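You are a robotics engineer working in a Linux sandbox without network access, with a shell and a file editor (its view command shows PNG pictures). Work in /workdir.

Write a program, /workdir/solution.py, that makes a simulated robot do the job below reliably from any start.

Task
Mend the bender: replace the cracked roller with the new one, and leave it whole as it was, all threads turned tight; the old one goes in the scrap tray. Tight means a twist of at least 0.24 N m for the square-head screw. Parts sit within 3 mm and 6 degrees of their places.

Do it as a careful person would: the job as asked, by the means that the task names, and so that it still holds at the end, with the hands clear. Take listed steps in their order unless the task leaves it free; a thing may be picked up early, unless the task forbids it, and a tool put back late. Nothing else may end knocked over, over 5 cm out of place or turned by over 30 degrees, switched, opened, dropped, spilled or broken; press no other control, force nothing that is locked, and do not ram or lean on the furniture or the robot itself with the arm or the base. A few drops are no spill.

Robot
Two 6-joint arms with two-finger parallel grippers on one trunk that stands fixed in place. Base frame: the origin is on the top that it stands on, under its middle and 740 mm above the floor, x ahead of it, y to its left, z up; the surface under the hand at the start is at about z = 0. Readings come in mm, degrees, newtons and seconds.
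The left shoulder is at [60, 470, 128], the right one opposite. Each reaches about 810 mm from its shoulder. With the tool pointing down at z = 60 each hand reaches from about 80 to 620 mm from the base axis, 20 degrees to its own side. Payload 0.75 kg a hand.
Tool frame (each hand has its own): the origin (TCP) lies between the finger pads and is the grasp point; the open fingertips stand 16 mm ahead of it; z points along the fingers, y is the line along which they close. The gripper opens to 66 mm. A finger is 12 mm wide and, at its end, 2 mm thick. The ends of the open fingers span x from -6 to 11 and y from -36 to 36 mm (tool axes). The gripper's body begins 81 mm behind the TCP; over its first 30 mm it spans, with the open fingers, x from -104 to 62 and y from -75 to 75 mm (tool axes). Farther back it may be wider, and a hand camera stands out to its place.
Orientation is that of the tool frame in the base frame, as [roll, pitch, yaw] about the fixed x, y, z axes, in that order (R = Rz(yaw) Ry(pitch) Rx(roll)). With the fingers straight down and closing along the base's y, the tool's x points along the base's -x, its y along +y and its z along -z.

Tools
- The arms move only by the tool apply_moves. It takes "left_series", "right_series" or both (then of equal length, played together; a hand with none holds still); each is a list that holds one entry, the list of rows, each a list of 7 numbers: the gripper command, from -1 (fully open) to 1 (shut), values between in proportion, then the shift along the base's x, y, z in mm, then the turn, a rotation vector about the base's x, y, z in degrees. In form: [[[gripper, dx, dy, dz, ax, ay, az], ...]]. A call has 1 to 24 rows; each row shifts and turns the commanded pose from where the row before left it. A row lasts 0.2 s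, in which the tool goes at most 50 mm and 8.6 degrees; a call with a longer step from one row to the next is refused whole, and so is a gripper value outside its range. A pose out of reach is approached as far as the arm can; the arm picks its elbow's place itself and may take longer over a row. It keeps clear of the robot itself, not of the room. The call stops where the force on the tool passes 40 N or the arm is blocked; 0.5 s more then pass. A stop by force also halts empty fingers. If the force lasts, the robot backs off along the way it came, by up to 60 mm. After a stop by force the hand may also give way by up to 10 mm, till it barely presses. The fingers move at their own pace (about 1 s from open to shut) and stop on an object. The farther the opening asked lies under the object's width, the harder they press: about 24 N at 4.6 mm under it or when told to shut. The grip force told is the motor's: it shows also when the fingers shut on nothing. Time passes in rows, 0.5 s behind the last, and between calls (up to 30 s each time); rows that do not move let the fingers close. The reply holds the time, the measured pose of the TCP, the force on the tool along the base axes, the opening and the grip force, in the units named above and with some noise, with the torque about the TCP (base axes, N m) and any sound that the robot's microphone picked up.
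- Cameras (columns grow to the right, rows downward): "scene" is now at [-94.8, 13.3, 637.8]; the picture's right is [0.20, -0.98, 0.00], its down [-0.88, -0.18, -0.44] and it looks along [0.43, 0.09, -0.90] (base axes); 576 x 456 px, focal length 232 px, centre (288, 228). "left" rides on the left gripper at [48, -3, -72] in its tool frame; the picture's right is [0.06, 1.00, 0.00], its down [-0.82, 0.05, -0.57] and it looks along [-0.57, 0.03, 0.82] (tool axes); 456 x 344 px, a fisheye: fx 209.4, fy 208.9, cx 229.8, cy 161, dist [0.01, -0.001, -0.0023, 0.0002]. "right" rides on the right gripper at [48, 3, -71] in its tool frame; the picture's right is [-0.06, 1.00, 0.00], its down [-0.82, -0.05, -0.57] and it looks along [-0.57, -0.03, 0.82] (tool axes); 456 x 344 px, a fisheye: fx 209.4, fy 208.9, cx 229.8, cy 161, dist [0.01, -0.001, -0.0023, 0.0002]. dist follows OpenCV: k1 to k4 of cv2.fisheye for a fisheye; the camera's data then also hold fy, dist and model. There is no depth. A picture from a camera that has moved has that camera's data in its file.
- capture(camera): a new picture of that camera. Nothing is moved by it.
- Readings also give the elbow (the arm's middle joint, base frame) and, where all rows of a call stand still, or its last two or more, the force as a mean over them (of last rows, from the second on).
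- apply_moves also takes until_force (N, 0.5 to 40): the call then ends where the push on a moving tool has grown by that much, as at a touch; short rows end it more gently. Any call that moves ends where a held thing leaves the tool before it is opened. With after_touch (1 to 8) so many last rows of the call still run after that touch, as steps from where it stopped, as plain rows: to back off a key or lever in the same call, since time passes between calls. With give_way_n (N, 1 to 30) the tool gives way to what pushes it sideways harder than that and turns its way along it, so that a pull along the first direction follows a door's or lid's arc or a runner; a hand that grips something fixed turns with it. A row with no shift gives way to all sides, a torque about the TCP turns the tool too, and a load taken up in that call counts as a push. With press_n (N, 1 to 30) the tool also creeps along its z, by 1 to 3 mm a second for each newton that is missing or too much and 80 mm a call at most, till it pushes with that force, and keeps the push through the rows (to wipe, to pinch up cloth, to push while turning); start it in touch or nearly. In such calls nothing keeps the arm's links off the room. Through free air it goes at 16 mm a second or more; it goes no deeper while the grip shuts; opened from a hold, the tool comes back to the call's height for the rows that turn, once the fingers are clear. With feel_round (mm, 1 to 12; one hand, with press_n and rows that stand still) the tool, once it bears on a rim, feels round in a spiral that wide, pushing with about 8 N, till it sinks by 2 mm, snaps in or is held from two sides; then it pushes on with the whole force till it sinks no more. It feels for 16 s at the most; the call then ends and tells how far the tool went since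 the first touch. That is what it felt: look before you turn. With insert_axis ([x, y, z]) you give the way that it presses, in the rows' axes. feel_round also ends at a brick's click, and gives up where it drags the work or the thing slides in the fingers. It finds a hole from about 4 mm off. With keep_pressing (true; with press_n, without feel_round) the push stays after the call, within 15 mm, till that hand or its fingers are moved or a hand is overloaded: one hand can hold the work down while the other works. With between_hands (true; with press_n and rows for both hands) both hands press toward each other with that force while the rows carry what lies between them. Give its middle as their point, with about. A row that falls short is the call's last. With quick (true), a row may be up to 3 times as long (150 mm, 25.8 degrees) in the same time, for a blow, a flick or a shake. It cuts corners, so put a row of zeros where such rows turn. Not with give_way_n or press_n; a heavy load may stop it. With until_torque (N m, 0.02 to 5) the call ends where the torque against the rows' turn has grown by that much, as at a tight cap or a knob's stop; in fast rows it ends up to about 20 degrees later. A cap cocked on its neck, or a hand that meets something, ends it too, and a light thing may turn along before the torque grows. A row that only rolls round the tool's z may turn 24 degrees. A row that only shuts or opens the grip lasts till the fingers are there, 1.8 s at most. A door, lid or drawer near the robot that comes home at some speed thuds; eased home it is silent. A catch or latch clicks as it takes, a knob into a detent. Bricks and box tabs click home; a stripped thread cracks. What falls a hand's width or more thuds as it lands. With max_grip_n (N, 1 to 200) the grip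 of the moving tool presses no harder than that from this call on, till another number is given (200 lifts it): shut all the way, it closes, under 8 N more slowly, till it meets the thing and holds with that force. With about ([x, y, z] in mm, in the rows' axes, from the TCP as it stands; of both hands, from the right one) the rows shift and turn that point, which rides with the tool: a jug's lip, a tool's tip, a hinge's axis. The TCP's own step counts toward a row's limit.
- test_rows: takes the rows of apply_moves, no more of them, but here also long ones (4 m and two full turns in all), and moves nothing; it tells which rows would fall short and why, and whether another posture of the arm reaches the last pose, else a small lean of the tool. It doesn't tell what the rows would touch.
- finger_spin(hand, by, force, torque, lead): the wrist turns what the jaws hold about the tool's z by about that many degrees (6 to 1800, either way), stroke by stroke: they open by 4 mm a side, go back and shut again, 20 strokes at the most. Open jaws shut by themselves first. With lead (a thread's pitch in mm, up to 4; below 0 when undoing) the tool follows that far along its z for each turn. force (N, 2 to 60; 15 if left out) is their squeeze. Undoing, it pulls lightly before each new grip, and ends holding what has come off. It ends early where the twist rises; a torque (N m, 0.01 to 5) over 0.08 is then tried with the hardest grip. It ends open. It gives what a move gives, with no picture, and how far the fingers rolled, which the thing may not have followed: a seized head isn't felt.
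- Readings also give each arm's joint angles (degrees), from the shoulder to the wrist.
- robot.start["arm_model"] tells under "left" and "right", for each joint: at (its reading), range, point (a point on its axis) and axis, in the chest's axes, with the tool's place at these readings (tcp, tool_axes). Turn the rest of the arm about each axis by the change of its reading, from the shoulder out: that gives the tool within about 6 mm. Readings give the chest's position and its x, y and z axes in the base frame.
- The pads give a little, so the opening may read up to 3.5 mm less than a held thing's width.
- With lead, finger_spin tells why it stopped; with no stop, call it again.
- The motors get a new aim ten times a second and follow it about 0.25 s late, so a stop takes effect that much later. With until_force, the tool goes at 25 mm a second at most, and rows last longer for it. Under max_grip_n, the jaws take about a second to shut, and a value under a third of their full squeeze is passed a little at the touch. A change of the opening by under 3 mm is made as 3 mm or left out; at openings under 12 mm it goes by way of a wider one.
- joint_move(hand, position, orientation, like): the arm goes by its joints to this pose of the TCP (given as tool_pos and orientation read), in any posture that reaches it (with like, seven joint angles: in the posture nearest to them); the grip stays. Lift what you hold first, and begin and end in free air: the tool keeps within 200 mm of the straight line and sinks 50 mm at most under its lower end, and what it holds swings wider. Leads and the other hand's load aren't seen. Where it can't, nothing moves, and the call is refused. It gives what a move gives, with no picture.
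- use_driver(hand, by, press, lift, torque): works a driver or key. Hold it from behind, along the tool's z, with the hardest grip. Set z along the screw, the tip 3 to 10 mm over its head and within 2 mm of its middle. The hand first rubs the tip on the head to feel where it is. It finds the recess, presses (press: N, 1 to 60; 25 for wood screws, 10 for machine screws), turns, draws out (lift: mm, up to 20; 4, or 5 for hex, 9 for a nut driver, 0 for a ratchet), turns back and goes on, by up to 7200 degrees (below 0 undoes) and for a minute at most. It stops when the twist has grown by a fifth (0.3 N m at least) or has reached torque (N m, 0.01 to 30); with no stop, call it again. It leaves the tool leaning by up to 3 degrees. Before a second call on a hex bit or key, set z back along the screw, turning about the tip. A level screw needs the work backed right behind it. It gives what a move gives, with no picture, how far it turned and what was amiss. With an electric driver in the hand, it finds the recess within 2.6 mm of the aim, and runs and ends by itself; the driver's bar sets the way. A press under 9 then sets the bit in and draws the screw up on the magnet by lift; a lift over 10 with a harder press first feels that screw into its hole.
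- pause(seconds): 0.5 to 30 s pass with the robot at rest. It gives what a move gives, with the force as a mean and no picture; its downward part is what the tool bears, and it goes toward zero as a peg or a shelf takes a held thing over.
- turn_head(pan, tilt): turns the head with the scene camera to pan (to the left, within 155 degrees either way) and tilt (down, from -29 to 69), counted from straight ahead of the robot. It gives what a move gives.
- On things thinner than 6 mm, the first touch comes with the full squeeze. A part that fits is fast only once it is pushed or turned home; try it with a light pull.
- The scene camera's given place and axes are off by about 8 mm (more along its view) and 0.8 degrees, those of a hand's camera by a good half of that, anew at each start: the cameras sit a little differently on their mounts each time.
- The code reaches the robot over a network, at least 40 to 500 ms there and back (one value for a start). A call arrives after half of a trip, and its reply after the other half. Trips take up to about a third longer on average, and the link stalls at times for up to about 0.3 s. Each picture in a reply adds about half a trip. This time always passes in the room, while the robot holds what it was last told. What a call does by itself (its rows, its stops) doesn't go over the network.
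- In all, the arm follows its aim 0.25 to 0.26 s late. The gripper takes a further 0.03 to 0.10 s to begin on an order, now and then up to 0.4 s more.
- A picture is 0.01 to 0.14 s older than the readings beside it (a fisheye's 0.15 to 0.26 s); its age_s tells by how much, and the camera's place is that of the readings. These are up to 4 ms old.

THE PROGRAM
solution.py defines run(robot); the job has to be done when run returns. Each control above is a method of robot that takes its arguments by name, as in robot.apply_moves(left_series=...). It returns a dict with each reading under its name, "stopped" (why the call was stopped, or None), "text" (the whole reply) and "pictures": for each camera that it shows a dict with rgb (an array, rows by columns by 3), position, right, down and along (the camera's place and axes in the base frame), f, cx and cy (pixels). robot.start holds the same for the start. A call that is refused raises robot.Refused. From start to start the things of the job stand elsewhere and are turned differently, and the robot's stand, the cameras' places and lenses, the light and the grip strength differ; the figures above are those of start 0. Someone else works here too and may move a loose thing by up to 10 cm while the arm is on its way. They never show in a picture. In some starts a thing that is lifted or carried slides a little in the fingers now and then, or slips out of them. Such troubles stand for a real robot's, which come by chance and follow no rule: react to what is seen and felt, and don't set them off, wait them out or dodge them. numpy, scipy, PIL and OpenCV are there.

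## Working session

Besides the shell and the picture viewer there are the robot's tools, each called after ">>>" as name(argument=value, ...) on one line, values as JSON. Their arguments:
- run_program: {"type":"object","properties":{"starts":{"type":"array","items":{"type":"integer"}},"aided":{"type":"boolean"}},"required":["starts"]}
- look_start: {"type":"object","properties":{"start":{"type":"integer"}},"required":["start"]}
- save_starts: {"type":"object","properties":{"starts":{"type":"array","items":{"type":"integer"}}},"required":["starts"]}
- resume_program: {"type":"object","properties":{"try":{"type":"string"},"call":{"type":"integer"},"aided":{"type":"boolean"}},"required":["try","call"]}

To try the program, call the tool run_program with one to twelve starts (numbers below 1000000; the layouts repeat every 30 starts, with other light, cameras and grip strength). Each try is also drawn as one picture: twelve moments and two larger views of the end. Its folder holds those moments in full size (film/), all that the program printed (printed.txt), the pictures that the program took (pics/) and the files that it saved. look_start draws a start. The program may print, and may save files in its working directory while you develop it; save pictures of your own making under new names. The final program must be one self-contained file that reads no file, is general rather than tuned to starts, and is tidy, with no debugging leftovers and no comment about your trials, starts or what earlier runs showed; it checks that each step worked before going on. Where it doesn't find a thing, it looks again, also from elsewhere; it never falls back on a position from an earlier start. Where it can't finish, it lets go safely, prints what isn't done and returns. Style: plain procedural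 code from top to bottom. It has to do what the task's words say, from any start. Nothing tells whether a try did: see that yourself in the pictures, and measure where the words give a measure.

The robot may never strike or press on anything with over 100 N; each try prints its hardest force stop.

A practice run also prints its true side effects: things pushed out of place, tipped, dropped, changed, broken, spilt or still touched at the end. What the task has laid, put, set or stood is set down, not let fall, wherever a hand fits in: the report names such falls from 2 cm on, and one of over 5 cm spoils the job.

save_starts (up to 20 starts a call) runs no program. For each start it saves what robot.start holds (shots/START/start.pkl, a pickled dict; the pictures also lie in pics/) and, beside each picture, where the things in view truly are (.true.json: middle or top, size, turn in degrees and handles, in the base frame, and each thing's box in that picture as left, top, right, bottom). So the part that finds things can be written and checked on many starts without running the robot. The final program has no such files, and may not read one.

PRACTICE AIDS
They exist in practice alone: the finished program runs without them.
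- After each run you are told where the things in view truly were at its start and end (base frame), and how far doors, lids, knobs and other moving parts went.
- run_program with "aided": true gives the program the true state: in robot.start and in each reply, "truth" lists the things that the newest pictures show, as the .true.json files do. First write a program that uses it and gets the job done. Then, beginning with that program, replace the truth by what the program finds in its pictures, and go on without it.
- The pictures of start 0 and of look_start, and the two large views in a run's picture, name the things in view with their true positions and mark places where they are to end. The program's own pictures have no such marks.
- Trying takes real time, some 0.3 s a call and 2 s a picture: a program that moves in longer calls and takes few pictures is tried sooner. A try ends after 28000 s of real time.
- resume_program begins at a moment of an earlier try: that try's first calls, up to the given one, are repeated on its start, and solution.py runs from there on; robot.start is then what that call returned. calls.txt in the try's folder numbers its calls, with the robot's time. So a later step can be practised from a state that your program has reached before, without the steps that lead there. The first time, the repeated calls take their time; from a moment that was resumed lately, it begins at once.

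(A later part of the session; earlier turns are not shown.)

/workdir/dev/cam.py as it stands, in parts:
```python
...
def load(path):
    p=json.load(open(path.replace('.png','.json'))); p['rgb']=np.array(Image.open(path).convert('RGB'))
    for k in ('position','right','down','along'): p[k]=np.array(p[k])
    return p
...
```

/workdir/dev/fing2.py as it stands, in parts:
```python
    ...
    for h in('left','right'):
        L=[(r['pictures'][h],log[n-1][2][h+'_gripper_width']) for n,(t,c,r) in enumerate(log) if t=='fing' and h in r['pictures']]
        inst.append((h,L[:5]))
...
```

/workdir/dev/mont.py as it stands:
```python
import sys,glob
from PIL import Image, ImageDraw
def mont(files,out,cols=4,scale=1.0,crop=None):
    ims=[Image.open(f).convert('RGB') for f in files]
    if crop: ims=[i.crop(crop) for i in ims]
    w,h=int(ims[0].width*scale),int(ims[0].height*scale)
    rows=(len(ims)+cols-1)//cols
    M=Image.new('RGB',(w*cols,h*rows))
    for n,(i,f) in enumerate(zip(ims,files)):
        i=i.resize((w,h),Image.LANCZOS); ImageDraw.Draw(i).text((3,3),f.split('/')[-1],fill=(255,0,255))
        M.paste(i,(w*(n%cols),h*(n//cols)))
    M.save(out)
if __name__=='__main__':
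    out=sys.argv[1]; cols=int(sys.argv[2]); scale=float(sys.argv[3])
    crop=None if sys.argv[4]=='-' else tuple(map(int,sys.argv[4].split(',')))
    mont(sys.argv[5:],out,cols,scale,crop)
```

>>> run_program(starts=[0,9,4])

```text
start 0: the program crashed; ended at 89 s after 45 calls; force stops 0; side effects: none; picture: runs/005_start0/film.png
truly, at the start (base frame, mm): new roller middle [196.0, -192.0, 11.0], turned 172.0 degrees; bending lever middle [305.0, -50.0, 32.0], turned -90.0 degrees; cover disc middle [305.0, 45.0, 51.0], turned -90.0 degrees; square-head screw middle [305.0, 45.0, 55.0], turned -90.0 degrees; cracked roller middle [305.0, 45.0, 23.0], turned -90.0 degrees; bender scrap top [226.0, 261.0, 4.0], turned -97.0 degrees; box key middle [345.0, -283.0, 63.0], turned -74.0 degrees; scrap tray middle [226.0, 261.0, 18.0], turned -97.0 degrees; key stand middle [345.0, -283.0, 14.0], turned -74.0 degrees; leaflet middle [609.0, -72.0, 133.0], turned -105.0 degrees
truly, at the end (base frame, mm): new roller middle [196.0, -192.0, 11.0], turned 172.0 degrees; bending lever middle [305.0, -50.0, 32.0], turned -90.0 degrees; cover disc middle [305.0, 45.0, 51.0], turned -90.0 degrees; square-head screw middle [305.0, 45.0, 55.0], turned -90.0 degrees; cracked roller middle [305.0, 45.0, 23.0], turned -90.0 degrees; bender scrap top [226.0, 261.0, 4.0], turned -97.0 degrees; box key middle [345.0, -283.0, 63.0], turned -74.0 degrees; key stand middle [345.0, -283.0, 14.0], turned -74.0 degrees; scrap tray middle [226.0, 261.0, 18.0], turned -97.0 degrees; leaflet middle [609.0, -72.0, 133.0], turned -105.0 degrees
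side [ 1  1  1  1 -1  1] 77.85698080062866
   0 mean [ 1.52 -1.18  9.45 -0.78 -0.47 -0.1 ] std [0.2  0.78 1.63 0.19 0.09 0.16]
   1 mean [-0.42  0.52  0.6   0.05  0.03  0.13] std [0.65 0.56 1.2  0.08 0.14 0.12]
   2 mean [ 0.15  0.03 -0.16 -0.03 -0.05  0.  ] std [0.34 0.24 0.75 0.09 0.21 0.12]
   3 mean [-0.18  0.05 -1.01  0.05  0.02 -0.02] std [0.36 0.27 0.73 0.11 0.19 0.09]
   4 mean [-0.12 -0.18  0.17 -0.03 -0.02  0.  ] std [0.33 0.18 0.36 0.12 0.21 0.12]
Traceback (most recent call last):
  File "solution.py", line 38, in run
    send('left',[K.fk(x) for x in seq]); es.append(err(G))
    ~~~~^^^^^^^^^^^^^^^^^^^^^^^^^^^^^^^
  File "solution.py", line 12, in send
    S['r']=robot.apply_moves(**{h+'_series':[[list(map(float,x)) for x in rows]]}); S['cmd'][h]=C
           ~~~~~~~~~~~~~~~~~^^^^^^^^^^^^^^^^^^^^^^^^^^^^^^^^^^^^^^^^^^^^^^^^^^^^^^
Refused: row 1 steps farther than a row can; nothing moved

start 9: the program crashed; ended at 54 s after 33 calls; force stops 0; side effects: none; picture: runs/005_start9/film.png
truly, at the start (base frame, mm): new roller middle [135.0, -165.0, 11.0], turned 180.0 degrees; bending lever middle [305.0, -50.0, 32.0], turned -90.0 degrees; cover disc middle [305.0, 45.0, 51.0], turned -90.0 degrees; square-head screw middle [305.0, 45.0, 55.0], turned -90.0 degrees; cracked roller middle [305.0, 45.0, 23.0], turned -90.0 degrees; bender scrap top [306.0, 317.0, 4.0], turned -82.0 degrees; box key middle [290.0, -339.0, 63.0], turned -79.0 degrees; scrap tray middle [306.0, 317.0, 18.0], turned -82.0 degrees; leaflet middle [608.0, -157.0, 133.0], turned -102.0 degrees; key stand middle [290.0, -339.0, 14.0], turned -79.0 degrees
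truly, at the end (base frame, mm): new roller middle [135.0, -165.0, 11.0], turned 180.0 degrees; bending lever middle [305.0, -50.0, 32.0], turned -90.0 degrees; cover disc middle [305.0, 45.0, 51.0], turned -90.0 degrees; square-head screw middle [305.0, 45.0, 55.0], turned -90.0 degrees; cracked roller middle [305.0, 45.0, 23.0], turned -90.0 degrees; bender scrap top [306.0, 317.0, 4.0], turned -82.0 degrees; box key middle [290.0, -339.0, 63.0], turned -79.0 degrees; key stand middle [290.0, -339.0, 14.0], turned -79.0 degrees; scrap tray middle [306.0, 317.0, 18.0], turned -82.0 degrees; leaflet middle [608.0, -157.0, 133.0], turned -102.0 degrees
Traceback (most recent call last):
  File "solution.py", line 38, in run
    send('left',[K.fk(x) for x in seq]); es.append(err(G))
    ~~~~^^^^^^^^^^^^^^^^^^^^^^^^^^^^^^^
  File "solution.py", line 12, in send
    S['r']=robot.apply_moves(**{h+'_series':[[list(map(float,x)) for x in rows]]}); S['cmd'][h]=C
           ~~~~~~~~~~~~~~~~~^^^^^^^^^^^^^^^^^^^^^^^^^^^^^^^^^^^^^^^^^^^^^^^^^^^^^^
Refused: row 1 steps farther than a row can; nothing moved

start 4: the program crashed; ended at 41 s after 21 calls; force stops 0; side effects: none; picture: runs/005_start4/film.png
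truly, at the start (base frame, mm): new roller middle [436.0, -82.0, 11.0], turned 44.0 degrees; bending lever middle [305.0, -50.0, 32.0], turned -90.0 degrees; cover disc middle [305.0, 45.0, 51.0], turned -90.0 degrees; square-head screw middle [305.0, 45.0, 55.0], turned -90.0 degrees; cracked roller middle [305.0, 45.0, 23.0], turned -90.0 degrees; bender scrap top [271.0, 241.0, 4.0], turned -106.0 degrees; box key middle [311.0, -249.0, 63.0], turned -85.0 degrees; scrap tray middle [271.0, 241.0, 18.0], turned -106.0 degrees; key stand middle [311.0, -249.0, 14.0], turned -85.0 degrees; leaflet middle [625.0, -45.0, 133.0], turned -98.0 degrees
truly, at the end (base frame, mm): new roller middle [436.0, -82.0, 11.0], turned 44.0 degrees; bending lever middle [305.0, -50.0, 32.0], turned -90.0 degrees; cover disc middle [305.0, 45.0, 51.0], turned -90.0 degrees; square-head screw middle [305.0, 45.0, 55.0], turned -90.0 degrees; cracked roller middle [305.0, 45.0, 23.0], turned -90.0 degrees; bender scrap top [271.0, 241.0, 4.0], turned -106.0 degrees; box key middle [311.0, -249.0, 63.0], turned -85.0 degrees; key stand middle [311.0, -249.0, 14.0], turned -85.0 degrees; scrap tray middle [271.0, 241.0, 18.0], turned -106.0 degrees; leaflet middle [625.0, -45.0, 133.0], turned -98.0 degrees
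Traceback (most recent call last):
  File "solution.py", line 38, in run
    send('left',[K.fk(x) for x in seq]); es.append(err(G))
    ~~~~^^^^^^^^^^^^^^^^^^^^^^^^^^^^^^^
  File "solution.py", line 12, in send
    S['r']=robot.apply_moves(**{h+'_series':[[list(map(float,x)) for x in rows]]}); S['cmd'][h]=C
           ~~~~~~~~~~~~~~~~~^^^^^^^^^^^^^^^^^^^^^^^^^^^^^^^^^^^^^^^^^^^^^^^^^^^^^^
Refused: row 1 steps farther than a row can; nothing moved
```

```bash
cd /workdir; tail -n 30 runs/005*/printed.txt
```

```text
==> runs/005_start0/printed.txt <==
side [ 1  1  1  1 -1  1] 77.85698080062866
   0 mean [ 1.52 -1.18  9.45 -0.78 -0.47 -0.1 ] std [0.2  0.78 1.63 0.19 0.09 0.16]
   1 mean [-0.42  0.52  0.6   0.05  0.03  0.13] std [0.65 0.56 1.2  0.08 0.14 0.12]
   2 mean [ 0.15  0.03 -0.16 -0.03 -0.05  0.  ] std [0.34 0.24 0.75 0.09 0.21 0.12]
   3 mean [-0.18  0.05 -1.01  0.05  0.02 -0.02] std [0.36 0.27 0.73 0.11 0.19 0.09]
   4 mean [-0.12 -0.18  0.17 -0.03 -0.02  0.  ] std [0.33 0.18 0.36 0.12 0.21 0.12]
Traceback (most recent call last):
  File "solution.py", line 38, in run
    send('left',[K.fk(x) for x in seq]); es.append(err(G))
    ~~~~^^^^^^^^^^^^^^^^^^^^^^^^^^^^^^^
  File "solution.py", line 12, in send
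    S['r']=robot.apply_moves(**{h+'_series':[[list(map(float,x)) for x in rows]]}); S['cmd'][h]=C
           ~~~~~~~~~~~~~~~~~^^^^^^^^^^^^^^^^^^^^^^^^^^^^^^^^^^^^^^^^^^^^^^^^^^^^^^
Refused: row 1 steps farther than a row can; nothing moved

==> runs/005_start4/printed.txt <==
Traceback (most recent call last):
  File "solution.py", line 38, in run
    send('left',[K.fk(x) for x in seq]); es.append(err(G))
    ~~~~^^^^^^^^^^^^^^^^^^^^^^^^^^^^^^^
  File "solution.py", line 12, in send
    S['r']=robot.apply_moves(**{h+'_series':[[list(map(float,x)) for x in rows]]}); S['cmd'][h]=C
           ~~~~~~~~~~~~~~~~~^^^^^^^^^^^^^^^^^^^^^^^^^^^^^^^^^^^^^^^^^^^^^^^^^^^^^^
Refused: row 1 steps farther than a row can; nothing moved

==> runs/005_start9/printed.txt <==
Traceback (most recent call last):
  File "solution.py", line 38, in run
    send('left',[K.fk(x) for x in seq]); es.append(err(G))
    ~~~~^^^^^^^^^^^^^^^^^^^^^^^^^^^^^^^
  File "solution.py", line 12, in send
    S['r']=robot.apply_moves(**{h+'_series':[[list(map(float,x)) for x in rows]]}); S['cmd'][h]=C
           ~~~~~~~~~~~~~~~~~^^^^^^^^^^^^^^^^^^^^^^^^^^^^^^^^^^^^^^^^^^^^^^^^^^^^^^
Refused: row 1 steps farther than a row can; nothing moved
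```

```bash
cd /workdir; mkdir -p src; cat > src/a_geom.py <<'EOF'
"""Mend the bench bar bender: change its cracked roller for the new one."""
from types import SimpleNamespace

import cv2
import numpy as np
from scipy.ndimage import gaussian_filter1d, map_coordinates
from scipy.spatial.transform import Rotation

UP = np.array([0.0, 0.0, 1.0])


class Trouble(Exception):
    """A step did not work and could not be put right."""


# ---------------------------------------------------------------- geometry

def frame(position=(0, 0, 0), turn=(0, 0, 0)):
    """A 4 x 4 pose from a position and a rotation vector in degrees."""
    pose = np.eye(4)
    pose[:3, :3] = Rotation.from_rotvec(np.array(turn, float), degrees=True).as_matrix()
    pose[:3, 3] = position
    return pose


def turn_between(start, end):
    """The rotation vector (degrees, outer axes) that takes one pose's axes to the other's."""
    return Rotation.from_matrix(end[:3, :3] @ start[:3, :3].T).as_rotvec(degrees=True)


def moved(pose, shift=(0, 0, 0), turn=(0, 0, 0)):
    """The pose shifted, and turned about its own origin, in the outer axes."""
    result = frame(pose[:3, 3] + shift, turn)
    result[:3, :3] = result[:3, :3] @ pose[:3, :3]
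    return result


def lifted(pose, height):
    return moved(pose, height * UP)


def carry(pose, points):
    """Points given in a pose's axes, in the outer axes."""
    return np.asarray(points, float) @ pose[:3, :3].T + pose[:3, 3]


def pointing_down(position, heading):
    """A tool pose with the fingers down; the hand camera is on the side of the heading."""
    return frame(position, (0, 0, heading)) @ frame(turn=(180, 0, 0))


def heading_of(pose):
    return np.degrees(np.arctan2(pose[1, 0], pose[0, 0]))


def wrap(angle, period=360.0):
    return (angle + period / 2) % period - period / 2


def unit(vectors):
    return vectors / (np.linalg.norm(vectors, axis=-1, keepdims=True) + 1e-12)


def outward(angles):
    """Level unit vectors at these angles (degrees)."""
    angles = np.radians(angles)
    return np.stack([np.cos(angles), np.sin(angles), np.zeros_like(angles)], -1)


EOF
cat > src/b_arm.py <<'EOF'
# ---------------------------------------------------------------- arms

JOINTS = [0, 1, 3, 4, 5, 6]
PLAY = np.array([0.25, 1.15, 0.8, 0.25, 0.45, 0.3])     # degrees that friction holds each joint back
OPENING = 66.0
TIP = 16.0                                              # fingertips ahead of the TCP


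def make_arm(robot, name):
    start = robot.start
    model = start["arm_model"][name]
    chest = np.array(start["chest position"])
    home = frame(chest + model["tcp"])
    home[:3, :3] = Rotation.from_matrix(np.array(model["tool_axes"]).T).as_matrix()
    arm = SimpleNamespace(
        robot=robot, name=name, home=home, at=np.array(model["at"])[JOINTS],
        points=np.array(model["point"])[JOINTS] + chest, axes=unit(np.array(model["axis"])[JOINTS]),
        limits=np.array(model["range"])[JOINTS], grip=-1.0,
        offset=np.zeros(6),     # true joint angles less the read ones
        sag=np.zeros(6))        # read joint angles less the commanded ones
    take_readings(arm, start)
    arm.command = arm.read
    arm.mount = np.linalg.inv(arm.read) @ camera_pose(start["pictures"][name])
    return arm


def forward(arm, joints):
    """The tool pose at these joint angles, and its Jacobian (mm and degrees per degree)."""
    pose, axes, points = np.eye(4), [], []
    for angle, axis, point in zip(joints - arm.at, arm.axes, arm.points):
        axes.append(pose[:3, :3] @ axis)
        points.append(carry(pose, point))
        link = frame(turn=axis * angle)
        link[:3, 3] = point - link[:3, :3] @ point
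        pose = pose @ link
    pose = pose @ arm.home
    return pose, np.vstack([np.radians(np.cross(axes, pose[:3, 3] - points)).T, np.transpose(axes)])


def inverse(arm, pose, guess=None):
    """The joint angles for a tool pose, nearest to the guess; None if it is out of reach."""
    joints = np.array(arm.joints if guess is None else guess)
    for _ in range(60):
        now, jacobian = forward(arm, joints)
        miss = np.r_[pose[:3, 3] - now[:3, 3], turn_between(now, pose)]
        if np.abs(miss).max() < 1e-3:
            return joints
        step = np.linalg.solve(jacobian.T @ jacobian + 1e-5 * np.eye(6), jacobian.T @ miss)
        joints += step * min(1.0, 15.0 / np.abs(step).max())
    return None


def joints_for(arm, pose, guess=None):
    joints = inverse(arm, pose, guess)
    if joints is None:
        raise Trouble(f"the {arm.name} hand does not reach {pose[:3, 3].round()}")
    return joints


def take_readings(arm, reply):
    arm.read = frame(reply[arm.name + "_tool_pos"])
    arm.read[:3, :3] = Rotation.from_euler("xyz", reply[arm.name + "_orientation"], degrees=True).as_matrix()
    arm.joints = np.array(reply[arm.name + "_joint angles"])[JOINTS]
    exact = inverse(arm, arm.read)
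    arm.joints = arm.joints if exact is None else exact
    arm.width = reply[arm.name + "_gripper_width"]
    arm.force = np.array(reply.get(arm.name + "_mean force", reply[arm.name + "_ft_force"]))
    arm.torque = np.array(reply[arm.name + "_ft_torque"])
    return reply


def tool_pose(arm):
    """Where the tool truly is, as far as the camera has taught the joints' offsets."""
    return forward(arm, arm.joints + arm.offset)[0]


def steps_between(start, end, stride=25.0):
    """Poses along the straight way, each a row apart."""
    shift, turn = end[:3, 3] - start[:3, 3], turn_between(start, end)
    count = int(max(1, np.ceil(np.linalg.norm(shift) / stride), np.ceil(np.linalg.norm(turn) / 8.0)))
    return [moved(start, shift * k / count, turn * k / count) for k in range(1, count + 1)]


def play(arm, poses, **options):
    """Take the commanded pose through these poses; returns the last reply."""
    for first in range(0, len(poses), 24):
        rows = []
        for pose in poses[first:first + 24]:
            row = np.r_[arm.grip, pose[:3, 3] - arm.command[:3, 3], turn_between(arm.command, pose)]
            rows.append(row.tolist())
            arm.command = pose
        reply = take_readings(arm, arm.robot.apply_moves(**{arm.name + "_series": [rows]}, **options))
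        if reply["stopped"]:
            break
    return reply


def set_jaws(arm, width, **options):
    arm.grip = float(np.clip(1 - 2 * width / OPENING, -1, 1))
    return play(arm, [arm.command], **options)


def command_for(arm, pose):
    """The commanded joint angles that bring the tool truly to this pose."""
    return joints_for(arm, pose, arm.joints + arm.offset) - arm.offset - arm.sag


def go(arm, pose, stride=25.0):
    """Move in a straight line through free air."""
    return play(arm, steps_between(arm.command, forward(arm, command_for(arm, pose))[0], stride))


def settle(arm, pose):
    """Come to a pose from just above it, with every joint's friction taken up the way down."""
    joints = command_for(arm, pose)
    sense = np.where(np.linalg.solve(forward(arm, joints)[1], [0, 0, -1, 0, 0, 0]) < -0.005, -1, 1)
    run_up = [forward(arm, joints - sense * (2 * PLAY + 0.5) * part)[0] for part in (1, 1, 0.5, 0.25, 0.1, 0)]
    reply = play(arm, steps_between(arm.command, run_up[0]) + run_up[1:] + run_up[-1:])
    arm.sag = arm.joints - joints
    return reply


def shift(arm, by, stride=4.0, **options):
    """Shift the commanded pose."""
    return play(arm, steps_between(arm.command, moved(arm.command, by), stride), **options)


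def rest(arm, seconds=0.5):
    return take_readings(arm, arm.robot.pause(seconds=seconds))


EOF
cat > src/c_see.py <<'EOF'
# ---------------------------------------------------------------- cameras

def camera_pose(picture):
    pose = frame(picture["position"])
    axes = np.column_stack([picture["right"], picture["down"], picture["along"]])
    pose[:3, :3] = Rotation.from_matrix(axes).as_matrix()
    return pose


def lens_stretch(picture, angle):
    return 1 + sum(k * angle ** (2 * n + 2) for n, k in enumerate(picture["dist"]))


def project(picture, points):
    """The pixels of points given in the camera's axes."""
    x, y, z = np.moveaxis(np.asarray(points, float), -1, 0)
    if picture.get("model") == "fisheye":
        radius = np.hypot(x, y) + 1e-9
        angle = np.arctan2(radius, z)
        scale = angle * lens_stretch(picture, angle) / radius
    else:
        scale = 1 / np.maximum(z, 1e-6)
    return np.stack([picture["cx"] + picture["f"] * scale * x,
                     picture["cy"] + picture.get("fy", picture["f"]) * scale * y], -1)


def pixels_of(picture, camera, points):
    return project(picture, carry(np.linalg.inv(camera), points))


def sample(image, pixels):
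    """The image's values at these pixels; nan outside of it."""
    where = [pixels[..., 1], pixels[..., 0]]
    if image.ndim == 2:
        return map_coordinates(image, where, order=1, cval=np.nan)
    return np.stack([sample(image[..., k], pixels) for k in range(image.shape[2])], -1)


def take_picture(robot, camera):
    picture = dict(robot.capture(camera=camera)["pictures"][camera])
    picture["rgb"] = np.asarray(picture["rgb"], np.float32)
    return picture


def across(picture, pose, points, tangents, normals):
    """The pixels of edge points and, for each, the picture's direction across the edge."""
    pixels = project(picture, carry(pose, points))
    along = unit(project(picture, carry(pose, points + 0.1 * tangents)) - pixels)
    sideways = np.stack([along[:, 1], -along[:, 0]], -1)
    outside = project(picture, carry(pose, points + 0.1 * normals)) - pixels
    return pixels, sideways * np.where((outside * sideways).sum(1) < 0, -1, 1)[:, None]


def profiles(image, pixels, directions, reach):
    """The image along short lines, at quarter pixels; also the distances along them."""
    distances = np.arange(-reach - 3, reach + 3.01, 0.25)
    return distances, sample(image, pixels[:, None] + distances[:, None] * directions[:, None])


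def peaks(distances, strength):
    """For each line the distance and height of its highest peak (0 if it has none)."""
    inner = np.nan_to_num(strength[:, 12:-12])
    before, middle, after = inner[:, :-2], inner[:, 1:-1], inner[:, 2:]
    height = np.where((middle > before) & (middle >= after), middle, 0)
    best, lines = height.argmax(1), np.arange(len(inner))
    low, top, high = before[lines, best], middle[lines, best], after[lines, best]
    between = np.clip(0.5 * (low - high) / np.minimum(low - 2 * top + high, -1e-9), -1, 1)
    return distances[13 + best] + 0.25 * between, height[lines, best]


def slope(lines):
    return 4 * gaussian_filter1d(lines, 3, axis=1, order=1, truncate=3)


def fit(misses, values, scale, spread):
    """Robust least squares of misses(values), in pixels; values are expected within spread of 0."""
    values, stiffness = np.array(values, float), 1 / np.square(spread)
    for _ in range(4):
        miss = misses(values)
        jacobian = np.column_stack([(misses(values + 1e-3 * step) - miss) / 1e-3 for step in np.eye(len(values))])
        weighted = jacobian.T / (scale ** 2 + miss ** 2)
        values -= np.linalg.solve(weighted @ jacobian + np.diag(stiffness), weighted @ miss + stiffness * values)
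    return values, misses(values)


# ---------------------------------------------------------------- the hand camera's seat

MOUNTS = {"left": frame((47.5, -2.8, -72.3), (-28.09, -26.44, 83.64)),
          "right": frame((47.5, 2.8, -71.3), (-26.89, -28.53, 90.22))}
FINGER_EDGES = [((19.9, 28.87, -45.65), (7.88, 2.74, 14.44), 0.15, 0.97, (0, 0, 1)),
                ((-5.41, 0.95, 6.67), (-30.3, 7.89, -61.78), 0.04, 0.9, (-1, 0, 0))]


def finger_outline(width):
    """Points on the fingers' outline in the tool's axes, with its tangents and outward normals."""
    points, tangents, normals = [], [], []
    for side in ([1, -1, 1], [1, 1, 1]):
        for start, end, first, last, normal in FINGER_EDGES:
            run = np.subtract(end, start)
            for part in np.linspace(first, last, 20):
                points.append((start + run * part + [0, width / 2, 0]) * side)
                tangents.append(unit(run * side))
                normals.append(np.add(normal, (1, 0, 0) if normal[2] else (0, -1, 0)) * side)
    return np.array(points), np.array(tangents), np.array(normals, float)


def seat_camera(name, views):
    """The hand camera's pose on its tool, from (picture, opening) pairs that show the bare fingers."""
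    def tool_in_camera(values):
        return np.linalg.inv(moved(MOUNTS[name], values[:3], values[3:]))

    values = np.zeros(6)
    for reach in (22, 14, 8, 4, 2, 2):
        found = []
        for picture, width in views:
            points, tangents, normals = finger_outline(width)
            pixels, directions = across(picture, tool_in_camera(values), points, tangents, normals)
            rgb = picture["rgb"]
            image = np.log(rgb.max(2) + 40) if reach > 3 else rgb.mean(2) / 100
            distances, lines = profiles(image, pixels, directions, reach)
            distance, height = peaks(distances, slope(lines))
            good = height > 0.05
            found.append((picture, points[good], (pixels + distance[:, None] * directions)[good], directions[good]))

        def misses(values):
            return np.concatenate([((project(picture, carry(tool_in_camera(values), points)) - pixels) * directions).sum(1)
                                   for picture, points, pixels, directions in found])

        values, miss = fit(misses, values, reach / 5, [4, 3, 5, 0.3, 0.3, 0.3])
    share = (np.abs(miss) < 0.5).sum() / (80 * len(views))
    return np.linalg.inv(tool_in_camera(values)) if share > 0.6 else None


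# ---------------------------------------------------------------- the bender's plate as a landmark

PLATE = (-64.8, 64.8, -180.0, 80.0)         # from the post: least and greatest x and y
PLATE_TOP = 12.0
LABEL = (-58.7, -42.1, -133.8, -47.6)
BOLTS = [(50.6, -166.7), (-50.6, -166.7), (50.6, 67.0), (-50.6, 25.6)]


def rectangle_edges(box, height, spacing):
    """Points round a level rectangle, and the outward normals there."""
    x0, x1, y0, y1 = box
    xs, ys = np.arange(x0 + 3, x1 - 2, spacing), np.arange(y0 + 3, y1 - 2, spacing)
    edges = [((x, y, height), (0, sign, 0)) for y, sign in ((y0, -1), (y1, 1)) for x in xs]
    edges += [((x, y, height), (sign, 0, 0)) for x, sign in ((x0, -1), (x1, 1)) for y in ys]
    return np.array(edges, float).transpose(1, 0, 2)


def plate_marks(eye):
    """What shows of the plate from this place: points, normals out of the blue, and which are thin lines."""
    rim, rim_normals = rectangle_edges(PLATE, PLATE_TOP, 6.0)
    rim[((eye - rim) * rim_normals).sum(1) > 0, 2] = 0.0
    label, label_normals = rectangle_edges(LABEL, PLATE_TOP, 5.0)
    points, normals = [rim, label], [rim_normals, -label_normals]
    around = outward(np.arange(0.0, 360, 45))
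    for x, y in BOLTS:
        points.append(6 * around + (x, y, PLATE_TOP + 1))
        normals.append(-around)
    edge_count = sum(map(len, points))
    for step in range(12):
        ray, side = outward(90.0 - 15 * step), outward(180.0 - 15 * step)
        radii = np.arange(48.5 if step % 3 else 42.5, 55, 3.0)
        points.append(radii[:, None] * ray + PLATE_TOP * UP)
        normals.append(np.tile(side, (len(radii), 1)))
    points, normals = np.vstack(points), np.vstack(normals)
    return points, normals, np.arange(len(points)) >= edge_count


def blueness(rgb):
    return (rgb[..., 2] - rgb[..., 0]) / (rgb[..., 2] + rgb[..., 0] + 20)


def fit_plate(picture, camera, reaches):
    """Refine a camera pose (plate axes) on the plate's marks; returns it and how many marks agree."""
    points, normals, thin = plate_marks(camera[:3, 3])
    tangents, values = np.cross(normals, UP), np.zeros(6)

    def plate_in_camera(values):
        return np.linalg.inv(camera @ frame((0, 0, 100)) @ frame(values[:3], values[3:]) @ frame((0, 0, -100)))

    for reach in reaches:
        pixels, directions = across(picture, plate_in_camera(values), points, tangents, normals)
        distances, lines = profiles(picture["rgb"], pixels, directions, reach)
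        red, blue = lines[..., 0], blueness(lines) > 0.12
        level = gaussian_filter1d(red, 8, axis=1, truncate=1.5) + 30
        edges = slope(red) * np.roll(blue, 10, 1)
        ridges = -4 * np.gradient(slope(red), axis=1) * np.roll(blue, 12, 1) * np.roll(blue, -12, 1)
        distance, height = peaks(distances, np.where(thin[:, None], ridges, edges) / level)
        good = height > 0.04
        if good.sum() < 20:
            return camera, 0
        seen = (pixels + distance[:, None] * directions)[good]

        def misses(values):
            return ((project(picture, carry(plate_in_camera(values), points[good])) - seen) * directions[good]).sum(1)

        values, miss = fit(misses, values, reach / 5, [10, 10, 10, 4, 4, 4])
    return np.linalg.inv(plate_in_camera(values)), int((np.abs(miss) < 0.6).sum())


def find_camera(picture, guess, search):
    """The camera's pose in the plate's axes, from a guess that is good to a few pixels or, with search, rough."""
    starts = [guess]
    if search:
        starts += [guess @ frame(turn=(a, b, c)) for a in (-6, 0, 6) for b in (-6, 0, 6) for c in (-4, 4)]
    camera = max((fit_plate(picture, start, (14, 8, 4) if search else (8, 4)) for start in starts), key=lambda f: f[1])[0]
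    return fit_plate(picture, camera, (3, 2, 2))


EOF
cat > dev/lib.py <<'EOF'
import glob as _g
for _f in sorted(_g.glob('/workdir/src/[a-y]_*.py')): exec(compile(open(_f).read(),_f,'exec'))
import pickle, json, time, os, sys
from PIL import Image
np.set_printoptions(linewidth=200,suppress=True,precision=2)
def start_of(i):
    s=pickle.load(open(f'/workdir/shots/{i}/start.pkl','rb'))
    for p in s['pictures'].values(): p['rgb']=p['rgb'].astype(np.float32)
    return s
def truth_of(i): return {t['name']:t for t in json.load(open(f'/workdir/shots/{i}/pics/000_scene.true.json'))['things']}
def loadpic(path):
    p=json.load(open(path.replace('.png','.json'))); p['rgb']=np.array(Image.open(path).convert('RGB')).astype(np.float32); return p
EOF
cd dev; python3 - <<'EOF'
from lib import *
t=time.time()
for i in range(0,30,3):
    s=start_of(i); P=np.array(truth_of(i)['cracked roller']['centre'])*[1,1,0]
    for h in('left','right'):
        arm=make_arm(SimpleNamespace(start=s),h); p=s['pictures'][h]
        M=seat_camera(h,[(p,arm.width)])
        if M is None: print(i,h,'no seat'); continue
        g=frame(-P)@arm.read@M
        c,n=find_camera(p,g,True); T=frame(P)@c@np.linalg.inv(M)
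        print(i,h,M[:3,3]-MOUNTS[h][:3,3],turn_between(MOUNTS[h],M),n,T[:3,3]-arm.read[:3,3],turn_between(arm.read,T),inverse(arm,T)-arm.joints)
print(time.time()-t)
EOF
```

```text
0 left [-2.69 -3.72  6.  ] [-0.7   0.04  0.46] 204 [ 0.11  3.94 -0.35] [ 0.08 -0.92  1.46] [-0.   -0.95  1.32 -0.74 -0.89  1.44]
0 right [ 1.92  0.92 -2.38] [ 0.13 -0.1   0.3 ] 213 [-3.56  0.64  2.88] [ 1.83  0.22 -0.3 ] [-0.2  -1.27  1.26  1.34 -1.27  0.34]
3 left [-5.56  1.24  9.68] [-0.31  0.47 -0.07] 194 [-4.85  1.91  0.66] [-5.82  2.43 -0.44] [-3.73 -1.56  1.77  6.26 -0.91 -3.63]
3 right [ 8.81  1.93 -6.96] [-0.42  0.23  0.45] 208 [-5.51 -8.16 -1.19] [-0.31 -0.48  1.85] [ 0.37 -3.47  6.07 -0.63 -2.57 -1.69]
6 left [ 3.86  5.49 -8.01] [-0.91 -0.34  0.36] 220 [ 0.18 -1.07 -0.08] [ 0.43 -2.74 -1.19] [ 1.27 -0.8   1.12 -2.39 -1.71  0.03]
6 right [-2.54  3.22 -0.44] [-0.17  0.32  0.27] 132 [ 1.28  1.36 -1.47] [-0.41 -1.48  2.41] [ 0.56 -0.13  0.52 -1.5  -0.94 -2.17]
9 left [3.39 1.25 6.5 ] [-0.47  0.39 -0.35] 213 [ 1.01 -2.17 -0.07] [ 1.91 -3.97  4.92] [ 2.2  -0.14  0.3  -4.36 -0.93  6.2 ]
9 right [ 0.15 -3.08 -0.42] [-0.56 -0.38  0.28] 167 [0.57 1.58 2.65] [0.82 0.25 0.54] [-0.23  0.18 -0.83  0.72  0.14 -0.57]
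12 left [-0.46 -1.23 -4.76] [-0.62 -0.12 -0.35] 120 [-5.2   1.89 -6.38] [-3.09  0.4   4.14] [-0.65 -2.99  5.58  2.24 -4.82  3.71]
12 right [ 2.19  0.45 -6.13] [ 0.1  -0.03  0.04] 123 [ 5.18 -6.19 -2.79] [-0.31  1.54 -1.72] [-1.57  0.54 -0.2   1.    0.88  0.23]
15 left [ 0.78 -2.21  1.78] [-0.84  0.22  0.01] 224 [-3.49 -1.43 -0.33] [-2.3  -0.54 -1.78] [-0.02 -1.83  2.55  1.08 -2.83 -1.6 ]
15 right [-2.09  1.67  2.33] [ 0.11 -0.15 -0.03] 196 [-7.21 -4.25  4.45] [ 2.67  2.39 -1.9 ] [-1.04 -2.48  2.84  3.51 -1.52  1.7 ]
18 left [ 0.    0.3  -0.04] [-0.26 -0.37 -0.29] 44 [ 2.13  2.58 -7.7 ] [-0.79 -1.29 -2.44] [-0.55 -0.91  2.67  0.17 -3.27 -2.98]
18 right [ 3.18  1.72 -2.88] [ 0.13 -0.25 -0.06] 120 [ 2.87 -6.96 -1.12] [-0.72  0.17 -0.88] [-0.6  -1.23  2.52 -0.29 -0.6   0.18]
21 left [ 0.87 -4.38  0.48] [-0.04  0.13  0.53] 210 [-2.74  0.05  1.28] [-1.24 -1.31 -1.43] [ 0.4  -1.63  2.01 -0.23 -2.16 -1.03]
21 right [-1.78 -3.06 -2.44] [ 0.02 -0.3   0.01] 204 [-1.16 -0.68  0.68] [ 0.84  0.82 -0.74] [-0.49 -0.37  0.4   1.18 -0.17  0.43]
24 left [-0.87 -3.08  6.17] [-0.54 -0.27 -0.29] 195 [-6.78 -1.25 -0.63] [-1.89 -0.88  1.04] [ 0.6  -2.29  3.35  0.5  -3.09  1.7 ]
24 right [-7.16  4.42  2.28] [ 0.03 -0.17  0.31] 192 [-1.52  2.14  2.99] [ 1.44  1.19 -2.12] [-0.52 -0.1  -0.42  1.86  0.12  1.75]
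27 left [-4.78 -2.33  1.22] [-0.17 -0.06 -0.28] 198 [-2.85  7.3  -0.25] [-3.39  3.59 -0.75] [-3.49 -1.53  1.97  5.18 -0.37 -2.61]
27 right [-2.83  0.45 -3.37] [ 0.36  0.13 -0.12] 213 [-4.34  4.27  2.28] [ 1.81 -0.77  1.46] [ 0.66 -1.23  1.48  0.21 -2.2  -0.74]
9.506402730941772
```

```bash
cd /workdir; cat > dev/exp.py <<'EOF'
exec(open('/workdir/dev/lib.py').read())
def show(tag,arm,r=None):
    T=tool_pose(arm)
    print(tag,'pos',T[:3,3],'z',T[:3,2]*57.3,'head',round(heading_of(T),1),'F',arm.force,'M',arm.torque,'w',arm.width,*( [r['time_s'],r['stopped'],r[arm.name+'_gripper_force']] if r else []))
def extra(r):
    print('   >>',[l for l in r['text'].split('\n') if not l.startswith(('left_','right_','chest','head pan','time_s'))])
def look(arm,bench,search=False):
    p=take_picture(arm.robot,arm.name)
    cam,n=find_camera(p,np.linalg.inv(bench)@tool_pose(arm)@arm.mount,search)
    if n>50:
        T=bench@cam@np.linalg.inv(arm.mount); arm.offset=joints_for(arm,T,arm.joints+arm.offset)-arm.joints
    else: print('no plate',n)
    return p
def place(arm,bench,pose,tol=.5):
    for k in range(5):
        settle(arm,pose); look(arm,bench); T=tool_pose(arm); e=T[:3,3]-pose[:3,3]; a=turn_between(pose,T)
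        print('  place',k,e,a)
        if np.hypot(*e[:2])<tol and abs(e[2])<1.5 and np.linalg.norm(a)<.6: break
def setup(robot):
    L,R=make_arm(robot,'left'),make_arm(robot,'right')
    for a in(L,R):
        p=dict(robot.start['pictures'][a.name]); p['rgb']=p['rgb'].astype(np.float32); a.mount=seat_camera(a.name,[(p,a.width)])
    tr={t['name']:t for t in robot.start['truth']}
    bench=frame(np.array(tr['cracked roller']['centre'])*[1,1,0])
    return L,R,bench,tr
def save(name,*things):
    out=[]
    for t in things:
        if isinstance(t,SimpleNamespace): t=SimpleNamespace(**{k:v for k,v in vars(t).items() if k!='robot'})
        out.append(t)
    pickle.dump(out,open(name+'.pkl','wb'))
def restore(robot,path):
    out=pickle.load(open(path,'rb'))
    for t in out:
        if isinstance(t,SimpleNamespace): t.robot=robot
    return out
def tell(r,*names):
    for t in r.get('truth',[]):
        if any(n in t['name'] for n in names): print('   truth',t['name'],t.get('centre'),t.get('yaw'),t.get('tilt'))
EOF
cat > solution.py <<'EOF'
exec(open('/workdir/dev/exp.py').read())
def run(robot):
    L,R,bench,tr=setup(robot); P=bench[:3,3]
    go(R,pointing_down((300,-300,220),180))
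    go(L,pointing_down(P+[0,0,170],90)); rest(L); look(L,bench,True); show('hi',L)
    place(L,bench,pointing_down(P+[0,0,100],90))
    set_jaws(L,30)
    r=shift(L,[0,0,-25]); rest(L); look(L,bench); show('down',L,r)
    r=set_jaws(L,0); r=rest(L); look(L,bench); show('shut',L,r); tell(r,'screw')
    save('s1',L,R,bench,tr); print('SAVED',r['time_s'])
    for k in range(12):
        r=play(L,[moved(L.command,turn=(0,0,3))]*2); show('turn %d'%k,L,r); print('  cmd',heading_of(L.command)-heading_of(L.read)); extra(r)
        if k%3==2: c=robot.capture(camera='left'); tell(c,'screw')
EOF
```

```text
(no output)
```

>>> run_program(starts=[9], aided=true)

```text
start 9: the program ran to its end; ended at 37 s after 37 calls; force stops 0; side effects: bender screw is still touched; picture: runs/006_start9/film.png
truly, at the start (base frame, mm): new roller middle [135.0, -165.0, 11.0], turned 180.0 degrees; bending lever middle [305.0, -50.0, 32.0], turned -90.0 degrees; cover disc middle [305.0, 45.0, 51.0], turned -90.0 degrees; square-head screw middle [305.0, 45.0, 55.0], turned -90.0 degrees; cracked roller middle [305.0, 45.0, 23.0], turned -90.0 degrees; bender scrap top [306.0, 317.0, 4.0], turned -82.0 degrees; box key middle [290.0, -339.0, 63.0], turned -79.0 degrees; scrap tray middle [306.0, 317.0, 18.0], turned -82.0 degrees; leaflet middle [608.0, -157.0, 133.0], turned -102.0 degrees; key stand middle [290.0, -339.0, 14.0], turned -79.0 degrees
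truly, at the end (base frame, mm): new roller middle [135.0, -165.0, 11.0], turned 180.0 degrees; bending lever middle [305.0, -50.0, 32.0], turned -90.0 degrees; cover disc middle [305.0, 45.0, 51.0], turned -90.0 degrees; square-head screw middle [305.0, 45.0, 55.0], turned -55.0 degrees; cracked roller middle [305.0, 45.0, 23.0], turned -90.0 degrees; bender scrap top [306.0, 317.0, 4.0], turned -82.0 degrees; box key middle [290.0, -339.0, 63.0], turned -79.0 degrees; key stand middle [290.0, -339.0, 14.0], turned -79.0 degrees; scrap tray middle [306.0, 317.0, 18.0], turned -82.0 degrees; leaflet middle [608.0, -157.0, 133.0], turned -102.0 degrees
.13 -57.3 ] head 97.7 F [ 2.8 -3.2 11.6] M [ 0.31  0.13 -0.08] w 10.6 28.1 None 33.3
  cmd 0.5156892210195139
   >> ["left joints allow a turn about the tool's z of: [140.0, -200.0]"]
   truth square-head screw [305.0, 45.0, 55.0] -82.0 0
turn 3 pos [305.12  44.82  74.45] z [  0.3   -0.42 -57.3 ] head 101.0 F [ 4.3 -3.3 11.6] M [ 0.38  0.13 -0.04] w 10.6 29.2 None 32.8
  cmd 0.2156892210195025
   >> ["left joints allow a turn about the tool's z of: [150.0, -200.0]"]
turn 4 pos [305.2   44.81  74.46] z [  0.41  -0.59 -57.3 ] head 104.0 F [ 4.7 -5.5 10.6] M [ 0.32  0.19 -0.08] w 10.6 30.1 None 33.0
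  cmd 0.2156892210195025
   >> ["left joints allow a turn about the tool's z of: [150.0, -190.0]"]
turn 5 pos [305.29  44.89  74.47] z [  0.53  -0.75 -57.29] head 106.8 F [ 5.2 -4.7 11.7] M [ 0.3   0.21 -0.04] w 10.6 31.1 None 33.0
  cmd 0.315689221019511
   >> ["left joints allow a turn about the tool's z of: [150.0, -190.0]"]
   truth square-head screw [305.0, 45.0, 55.0] -73.0 0
turn 6 pos [305.28  44.89  74.47] z [  0.55  -0.85 -57.29] head 110.0 F [ 3.7 -3.3 11.3] M [ 0.32  0.12 -0.09] w 10.6 32.1 None 33.1
  cmd 0.11568922101950818
   >> ["left joints allow a turn about the tool's z of: [160.0, -190.0]"]
turn 7 pos [305.37  44.97  74.49] z [  0.65  -0.91 -57.29] head 113.0 F [ 4.5 -2.3 11.8] M [ 0.31  0.26 -0.04] w 10.6 33.1 None 32.8
  cmd 0.11568922101949397
   >> ["left joints allow a turn about the tool's z of: [160.0, -180.0]"]
turn 8 pos [305.26  44.99  74.39] z [  1.15  -1.16 -57.28] head 116.2 F [ 3.6 -3.  12.1] M [ 0.32  0.22 -0.05] w 10.6 34.0 None 32.6
  cmd -0.08431077898050887
   >> ["left joints allow a turn about the tool's z of: [160.0, -180.0]"]
   truth square-head screw [305.0, 45.0, 55.0] -64.0 0
turn 9 pos [305.36  45.07  74.41] z [  1.26  -1.19 -57.27] head 119.1 F [ 3.6 -2.8 11.2] M [ 0.33  0.27 -0.04] w 10.6 35.1 None 33.4
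  cmd 0.015689221019513866
   >> ["left joints allow a turn about the tool's z of: [170.0, -180.0]"]
turn 10 pos [305.36  45.08  74.4 ] z [  1.22  -1.16 -57.28] head 121.8 F [ 3.3 -3.4  9.1] M [ 0.29  0.24 -0.04] w 10.6 36.0 None 32.6
  cmd 0.3156892210194968
   >> ["left joints allow a turn about the tool's z of: [170.0, -170.0]"]
turn 11 pos [305.64  45.07  74.3 ] z [  1.27  -1.33 -57.27] head 124.7 F [ 2.7 -2.2 11.6] M [ 0.36  0.3  -0.05] w 10.6 37.0 None 33.5
  cmd 0.41568922101949113
   >> ["left joints allow a turn about the tool's z of: [170.0, -170.0]"]
   truth square-head screw [305.0, 45.0, 55.0] -55.0 0
```

```bash
cd /workdir; cat runs/006*/printed.txt; python3 dev/mont.py pics/a.png 3 2.5 130,40,350,200 $(ls runs/006*/pics/*_left.png | tail -6)
```

```text
hi pos [305.91  48.09 167.72] z [  2.16   1.73 -57.23] head 94.5 F [-3.65  6.39 -1.97] M [0.14 0.04 0.03] w 66.1
  place 0 [-0.72  2.42  6.17] [-0.35  1.05  0.22]
  place 1 [ 0.46  1.31 -1.28] [0.06 0.   0.01]
  place 2 [ 0.35 -2.45  1.45] [ 0.07 -0.1   0.24]
  place 3 [ 0.17  1.35 -1.42] [-0.02  0.08  0.04]
  place 4 [ 0.43 -0.78  0.87] [-0.03  0.01 -0.05]
down pos [304.46  44.92  74.91] z [ -0.1  -0.  -57.3] head 89.3 F [ 1.25 -1.28  2.23] M [0.14 0.02 0.01] w 30.0 21.8 None 0.0
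shut pos [304.95  44.76  74.41] z [  0.01  -0.01 -57.3 ] head 89.3 F [ 1.81 -1.56  8.07] M [0.16 0.04 0.02] w 10.6 25.1 None 33.2
   truth square-head screw [305.0, 45.0, 55.0] -90.0 0
SAVED 25.1
turn 0 pos [304.94  44.77  74.41] z [ -0.01  -0.06 -57.3 ] head 91.8 F [ 2.8 -1.8 10.1] M [ 0.19  0.14 -0.15] w 10.6 26.2 None 33.3
  cmd 0.4156892210194769
   >> ["left joints allow a turn about the tool's z of: [140.0, -200.0]"]
turn 1 pos [305.05  44.77  74.41] z [ -0.01  -0.05 -57.3 ] head 94.8 F [ 3.1 -3.3 11.2] M [ 0.24  0.12 -0.11] w 10.6 27.2 None 32.6
  cmd 0.41568922101949113
   >> ["left joints allow a turn about the tool's z of: [140.0, -200.0]"]
turn 2 pos [305.14  44.75  74.42] z [  0.08  -0.13 -57.3 ] head 97.7 F [ 2.8 -3.2 11.6] M [ 0.31  0.13 -0.08] w 10.6 28.1 None 33.3
  cmd 0.5156892210195139
   >> ["left joints allow a turn about the tool's z of: [140.0, -200.0]"]
   truth square-head screw [305.0, 45.0, 55.0] -82.0 0
turn 3 pos [305.12  44.82  74.45] z [  0.3   -0.42 -57.3 ] head 101.0 F [ 4.3 -3.3 11.6] M [ 0.38  0.13 -0.04] w 10.6 29.2 None 32.8
  cmd 0.2156892210195025
   >> ["left joints allow a turn about the tool's z of: [150.0, -200.0]"]
turn 4 pos [305.2   44.81  74.46] z [  0.41  -0.59 -57.3 ] head 104.0 F [ 4.7 -5.5 10.6] M [ 0.32  0.19 -0.08] w 10.6 30.1 None 33.0
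  cmd 0.2156892210195025
   >> ["left joints allow a turn about the tool's z of: [150.0, -190.0]"]
turn 5 pos [305.29  44.89  74.47] z [  0.53  -0.75 -57.29] head 106.8 F [ 5.2 -4.7 11.7] M [ 0.3   0.21 -0.04] w 10.6 31.1 None 33.0
  cmd 0.315689221019511
   >> ["left joints allow a turn about the tool's z of: [150.0, -190.0]"]
   truth square-head screw [305.0, 45.0, 55.0] -73.0 0
turn 6 pos [305.28  44.89  74.47] z [  0.55  -0.85 -57.29] head 110.0 F [ 3.7 -3.3 11.3] M [ 0.32  0.12 -0.09] w 10.6 32.1 None 33.1
  cmd 0.11568922101950818
   >> ["left joints allow a turn about the tool's z of: [160.0, -190.0]"]
turn 7 pos [305.37  44.97  74.49] z [  0.65  -0.91 -57.29] head 113.0 F [ 4.5 -2.3 11.8] M [ 0.31  0.26 -0.04] w 10.6 33.1 None 32.8
  cmd 0.11568922101949397
   >> ["left joints allow a turn about the tool's z of: [160.0, -180.0]"]
turn 8 pos [305.26  44.99  74.39] z [  1.15  -1.16 -57.28] head 116.2 F [ 3.6 -3.  12.1] M [ 0.32  0.22 -0.05] w 10.6 34.0 None 32.6
  cmd -0.08431077898050887
   >> ["left joints allow a turn about the tool's z of: [160.0, -180.0]"]
   truth square-head screw [305.0, 45.0, 55.0] -64.0 0
turn 9 pos [305.36  45.07  74.41] z [  1.26  -1.19 -57.27] head 119.1 F [ 3.6 -2.8 11.2] M [ 0.33  0.27 -0.04] w 10.6 35.1 None 33.4
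  cmd 0.015689221019513866
   >> ["left joints allow a turn about the tool's z of: [170.0, -180.0]"]
turn 10 pos [305.36  45.08  74.4 ] z [  1.22  -1.16 -57.28] head 121.8 F [ 3.3 -3.4  9.1] M [ 0.29  0.24 -0.04] w 10.6 36.0 None 32.6
  cmd 0.3156892210194968
   >> ["left joints allow a turn about the tool's z of: [170.0, -170.0]"]
turn 11 pos [305.64  45.07  74.3 ] z [  1.27  -1.33 -57.27] head 124.7 F [ 2.7 -2.2 11.6] M [ 0.36  0.3  -0.05] w 10.6 37.0 None 33.5
  cmd 0.41568922101949113
   >> ["left joints allow a turn about the tool's z of: [170.0, -170.0]"]
   truth square-head screw [305.0, 45.0, 55.0] -55.0 0
```

View /workdir/pics/a.png

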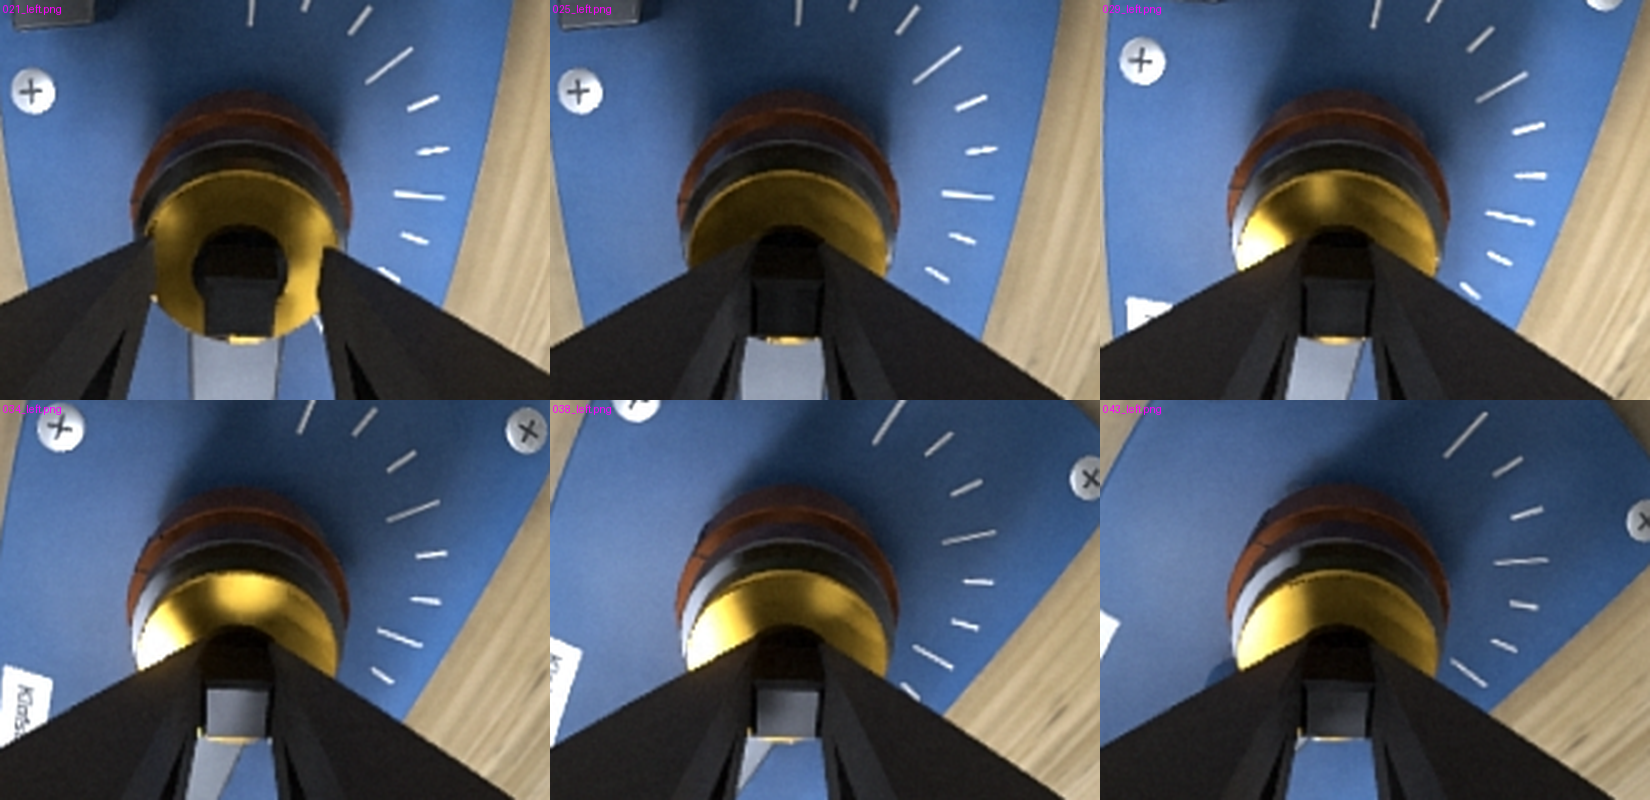

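```bash
cd /workdir; grep -n "25.1 s" runs/006*/calls.txt; sed -n 18,24p runs/006*/calls.txt; cat > solution.py <<'EOF'
exec(open('/workdir/dev/exp.py').read())
def run(robot):
    L,R,bench,tr=restore(robot,'/workdir/runs/006_start9/s1.pkl'); P=bench[:3,3]
    def st(tag,r): print(tag,'head',round(heading_of(tool_pose(L)),1),'lag',round(heading_of(L.command)-heading_of(L.read),2),'M',L.torque,'F',L.force,'w',L.width,r['left_gripper_force'],r['stopped'],[l for l in r['text'].split('\n') if not l.startswith(('left','right_','chest','head pan','time_s'))])
    set_jaws(L,30); shift(L,[0,0,8]); settle(L,pointing_down(P+[0,0,77],90)); r=rest(L); look(L,bench); show('at',L,r)
    r=set_jaws(L,0); r=rest(L); st('shut',r)
    for k in range(8):
        r=play(L,[moved(L.command,turn=(0,0,.7))]); st('undo',r)
    for k in range(30):
        r=play(L,[moved(L.command,turn=(0,0,-1.5))]); st('turn %d'%k,r)
        if k%6==5: c=robot.capture(camera='left'); tell(c,'screw')
EOF
```

```text
20:20 25.1 s pause
18 22.9 s capture
19 24.1 s apply_moves
20 25.1 s pause
21 25.2 s capture
22 26.2 s apply_moves
23 27.2 s apply_moves
24 28.1 s apply_moves
```

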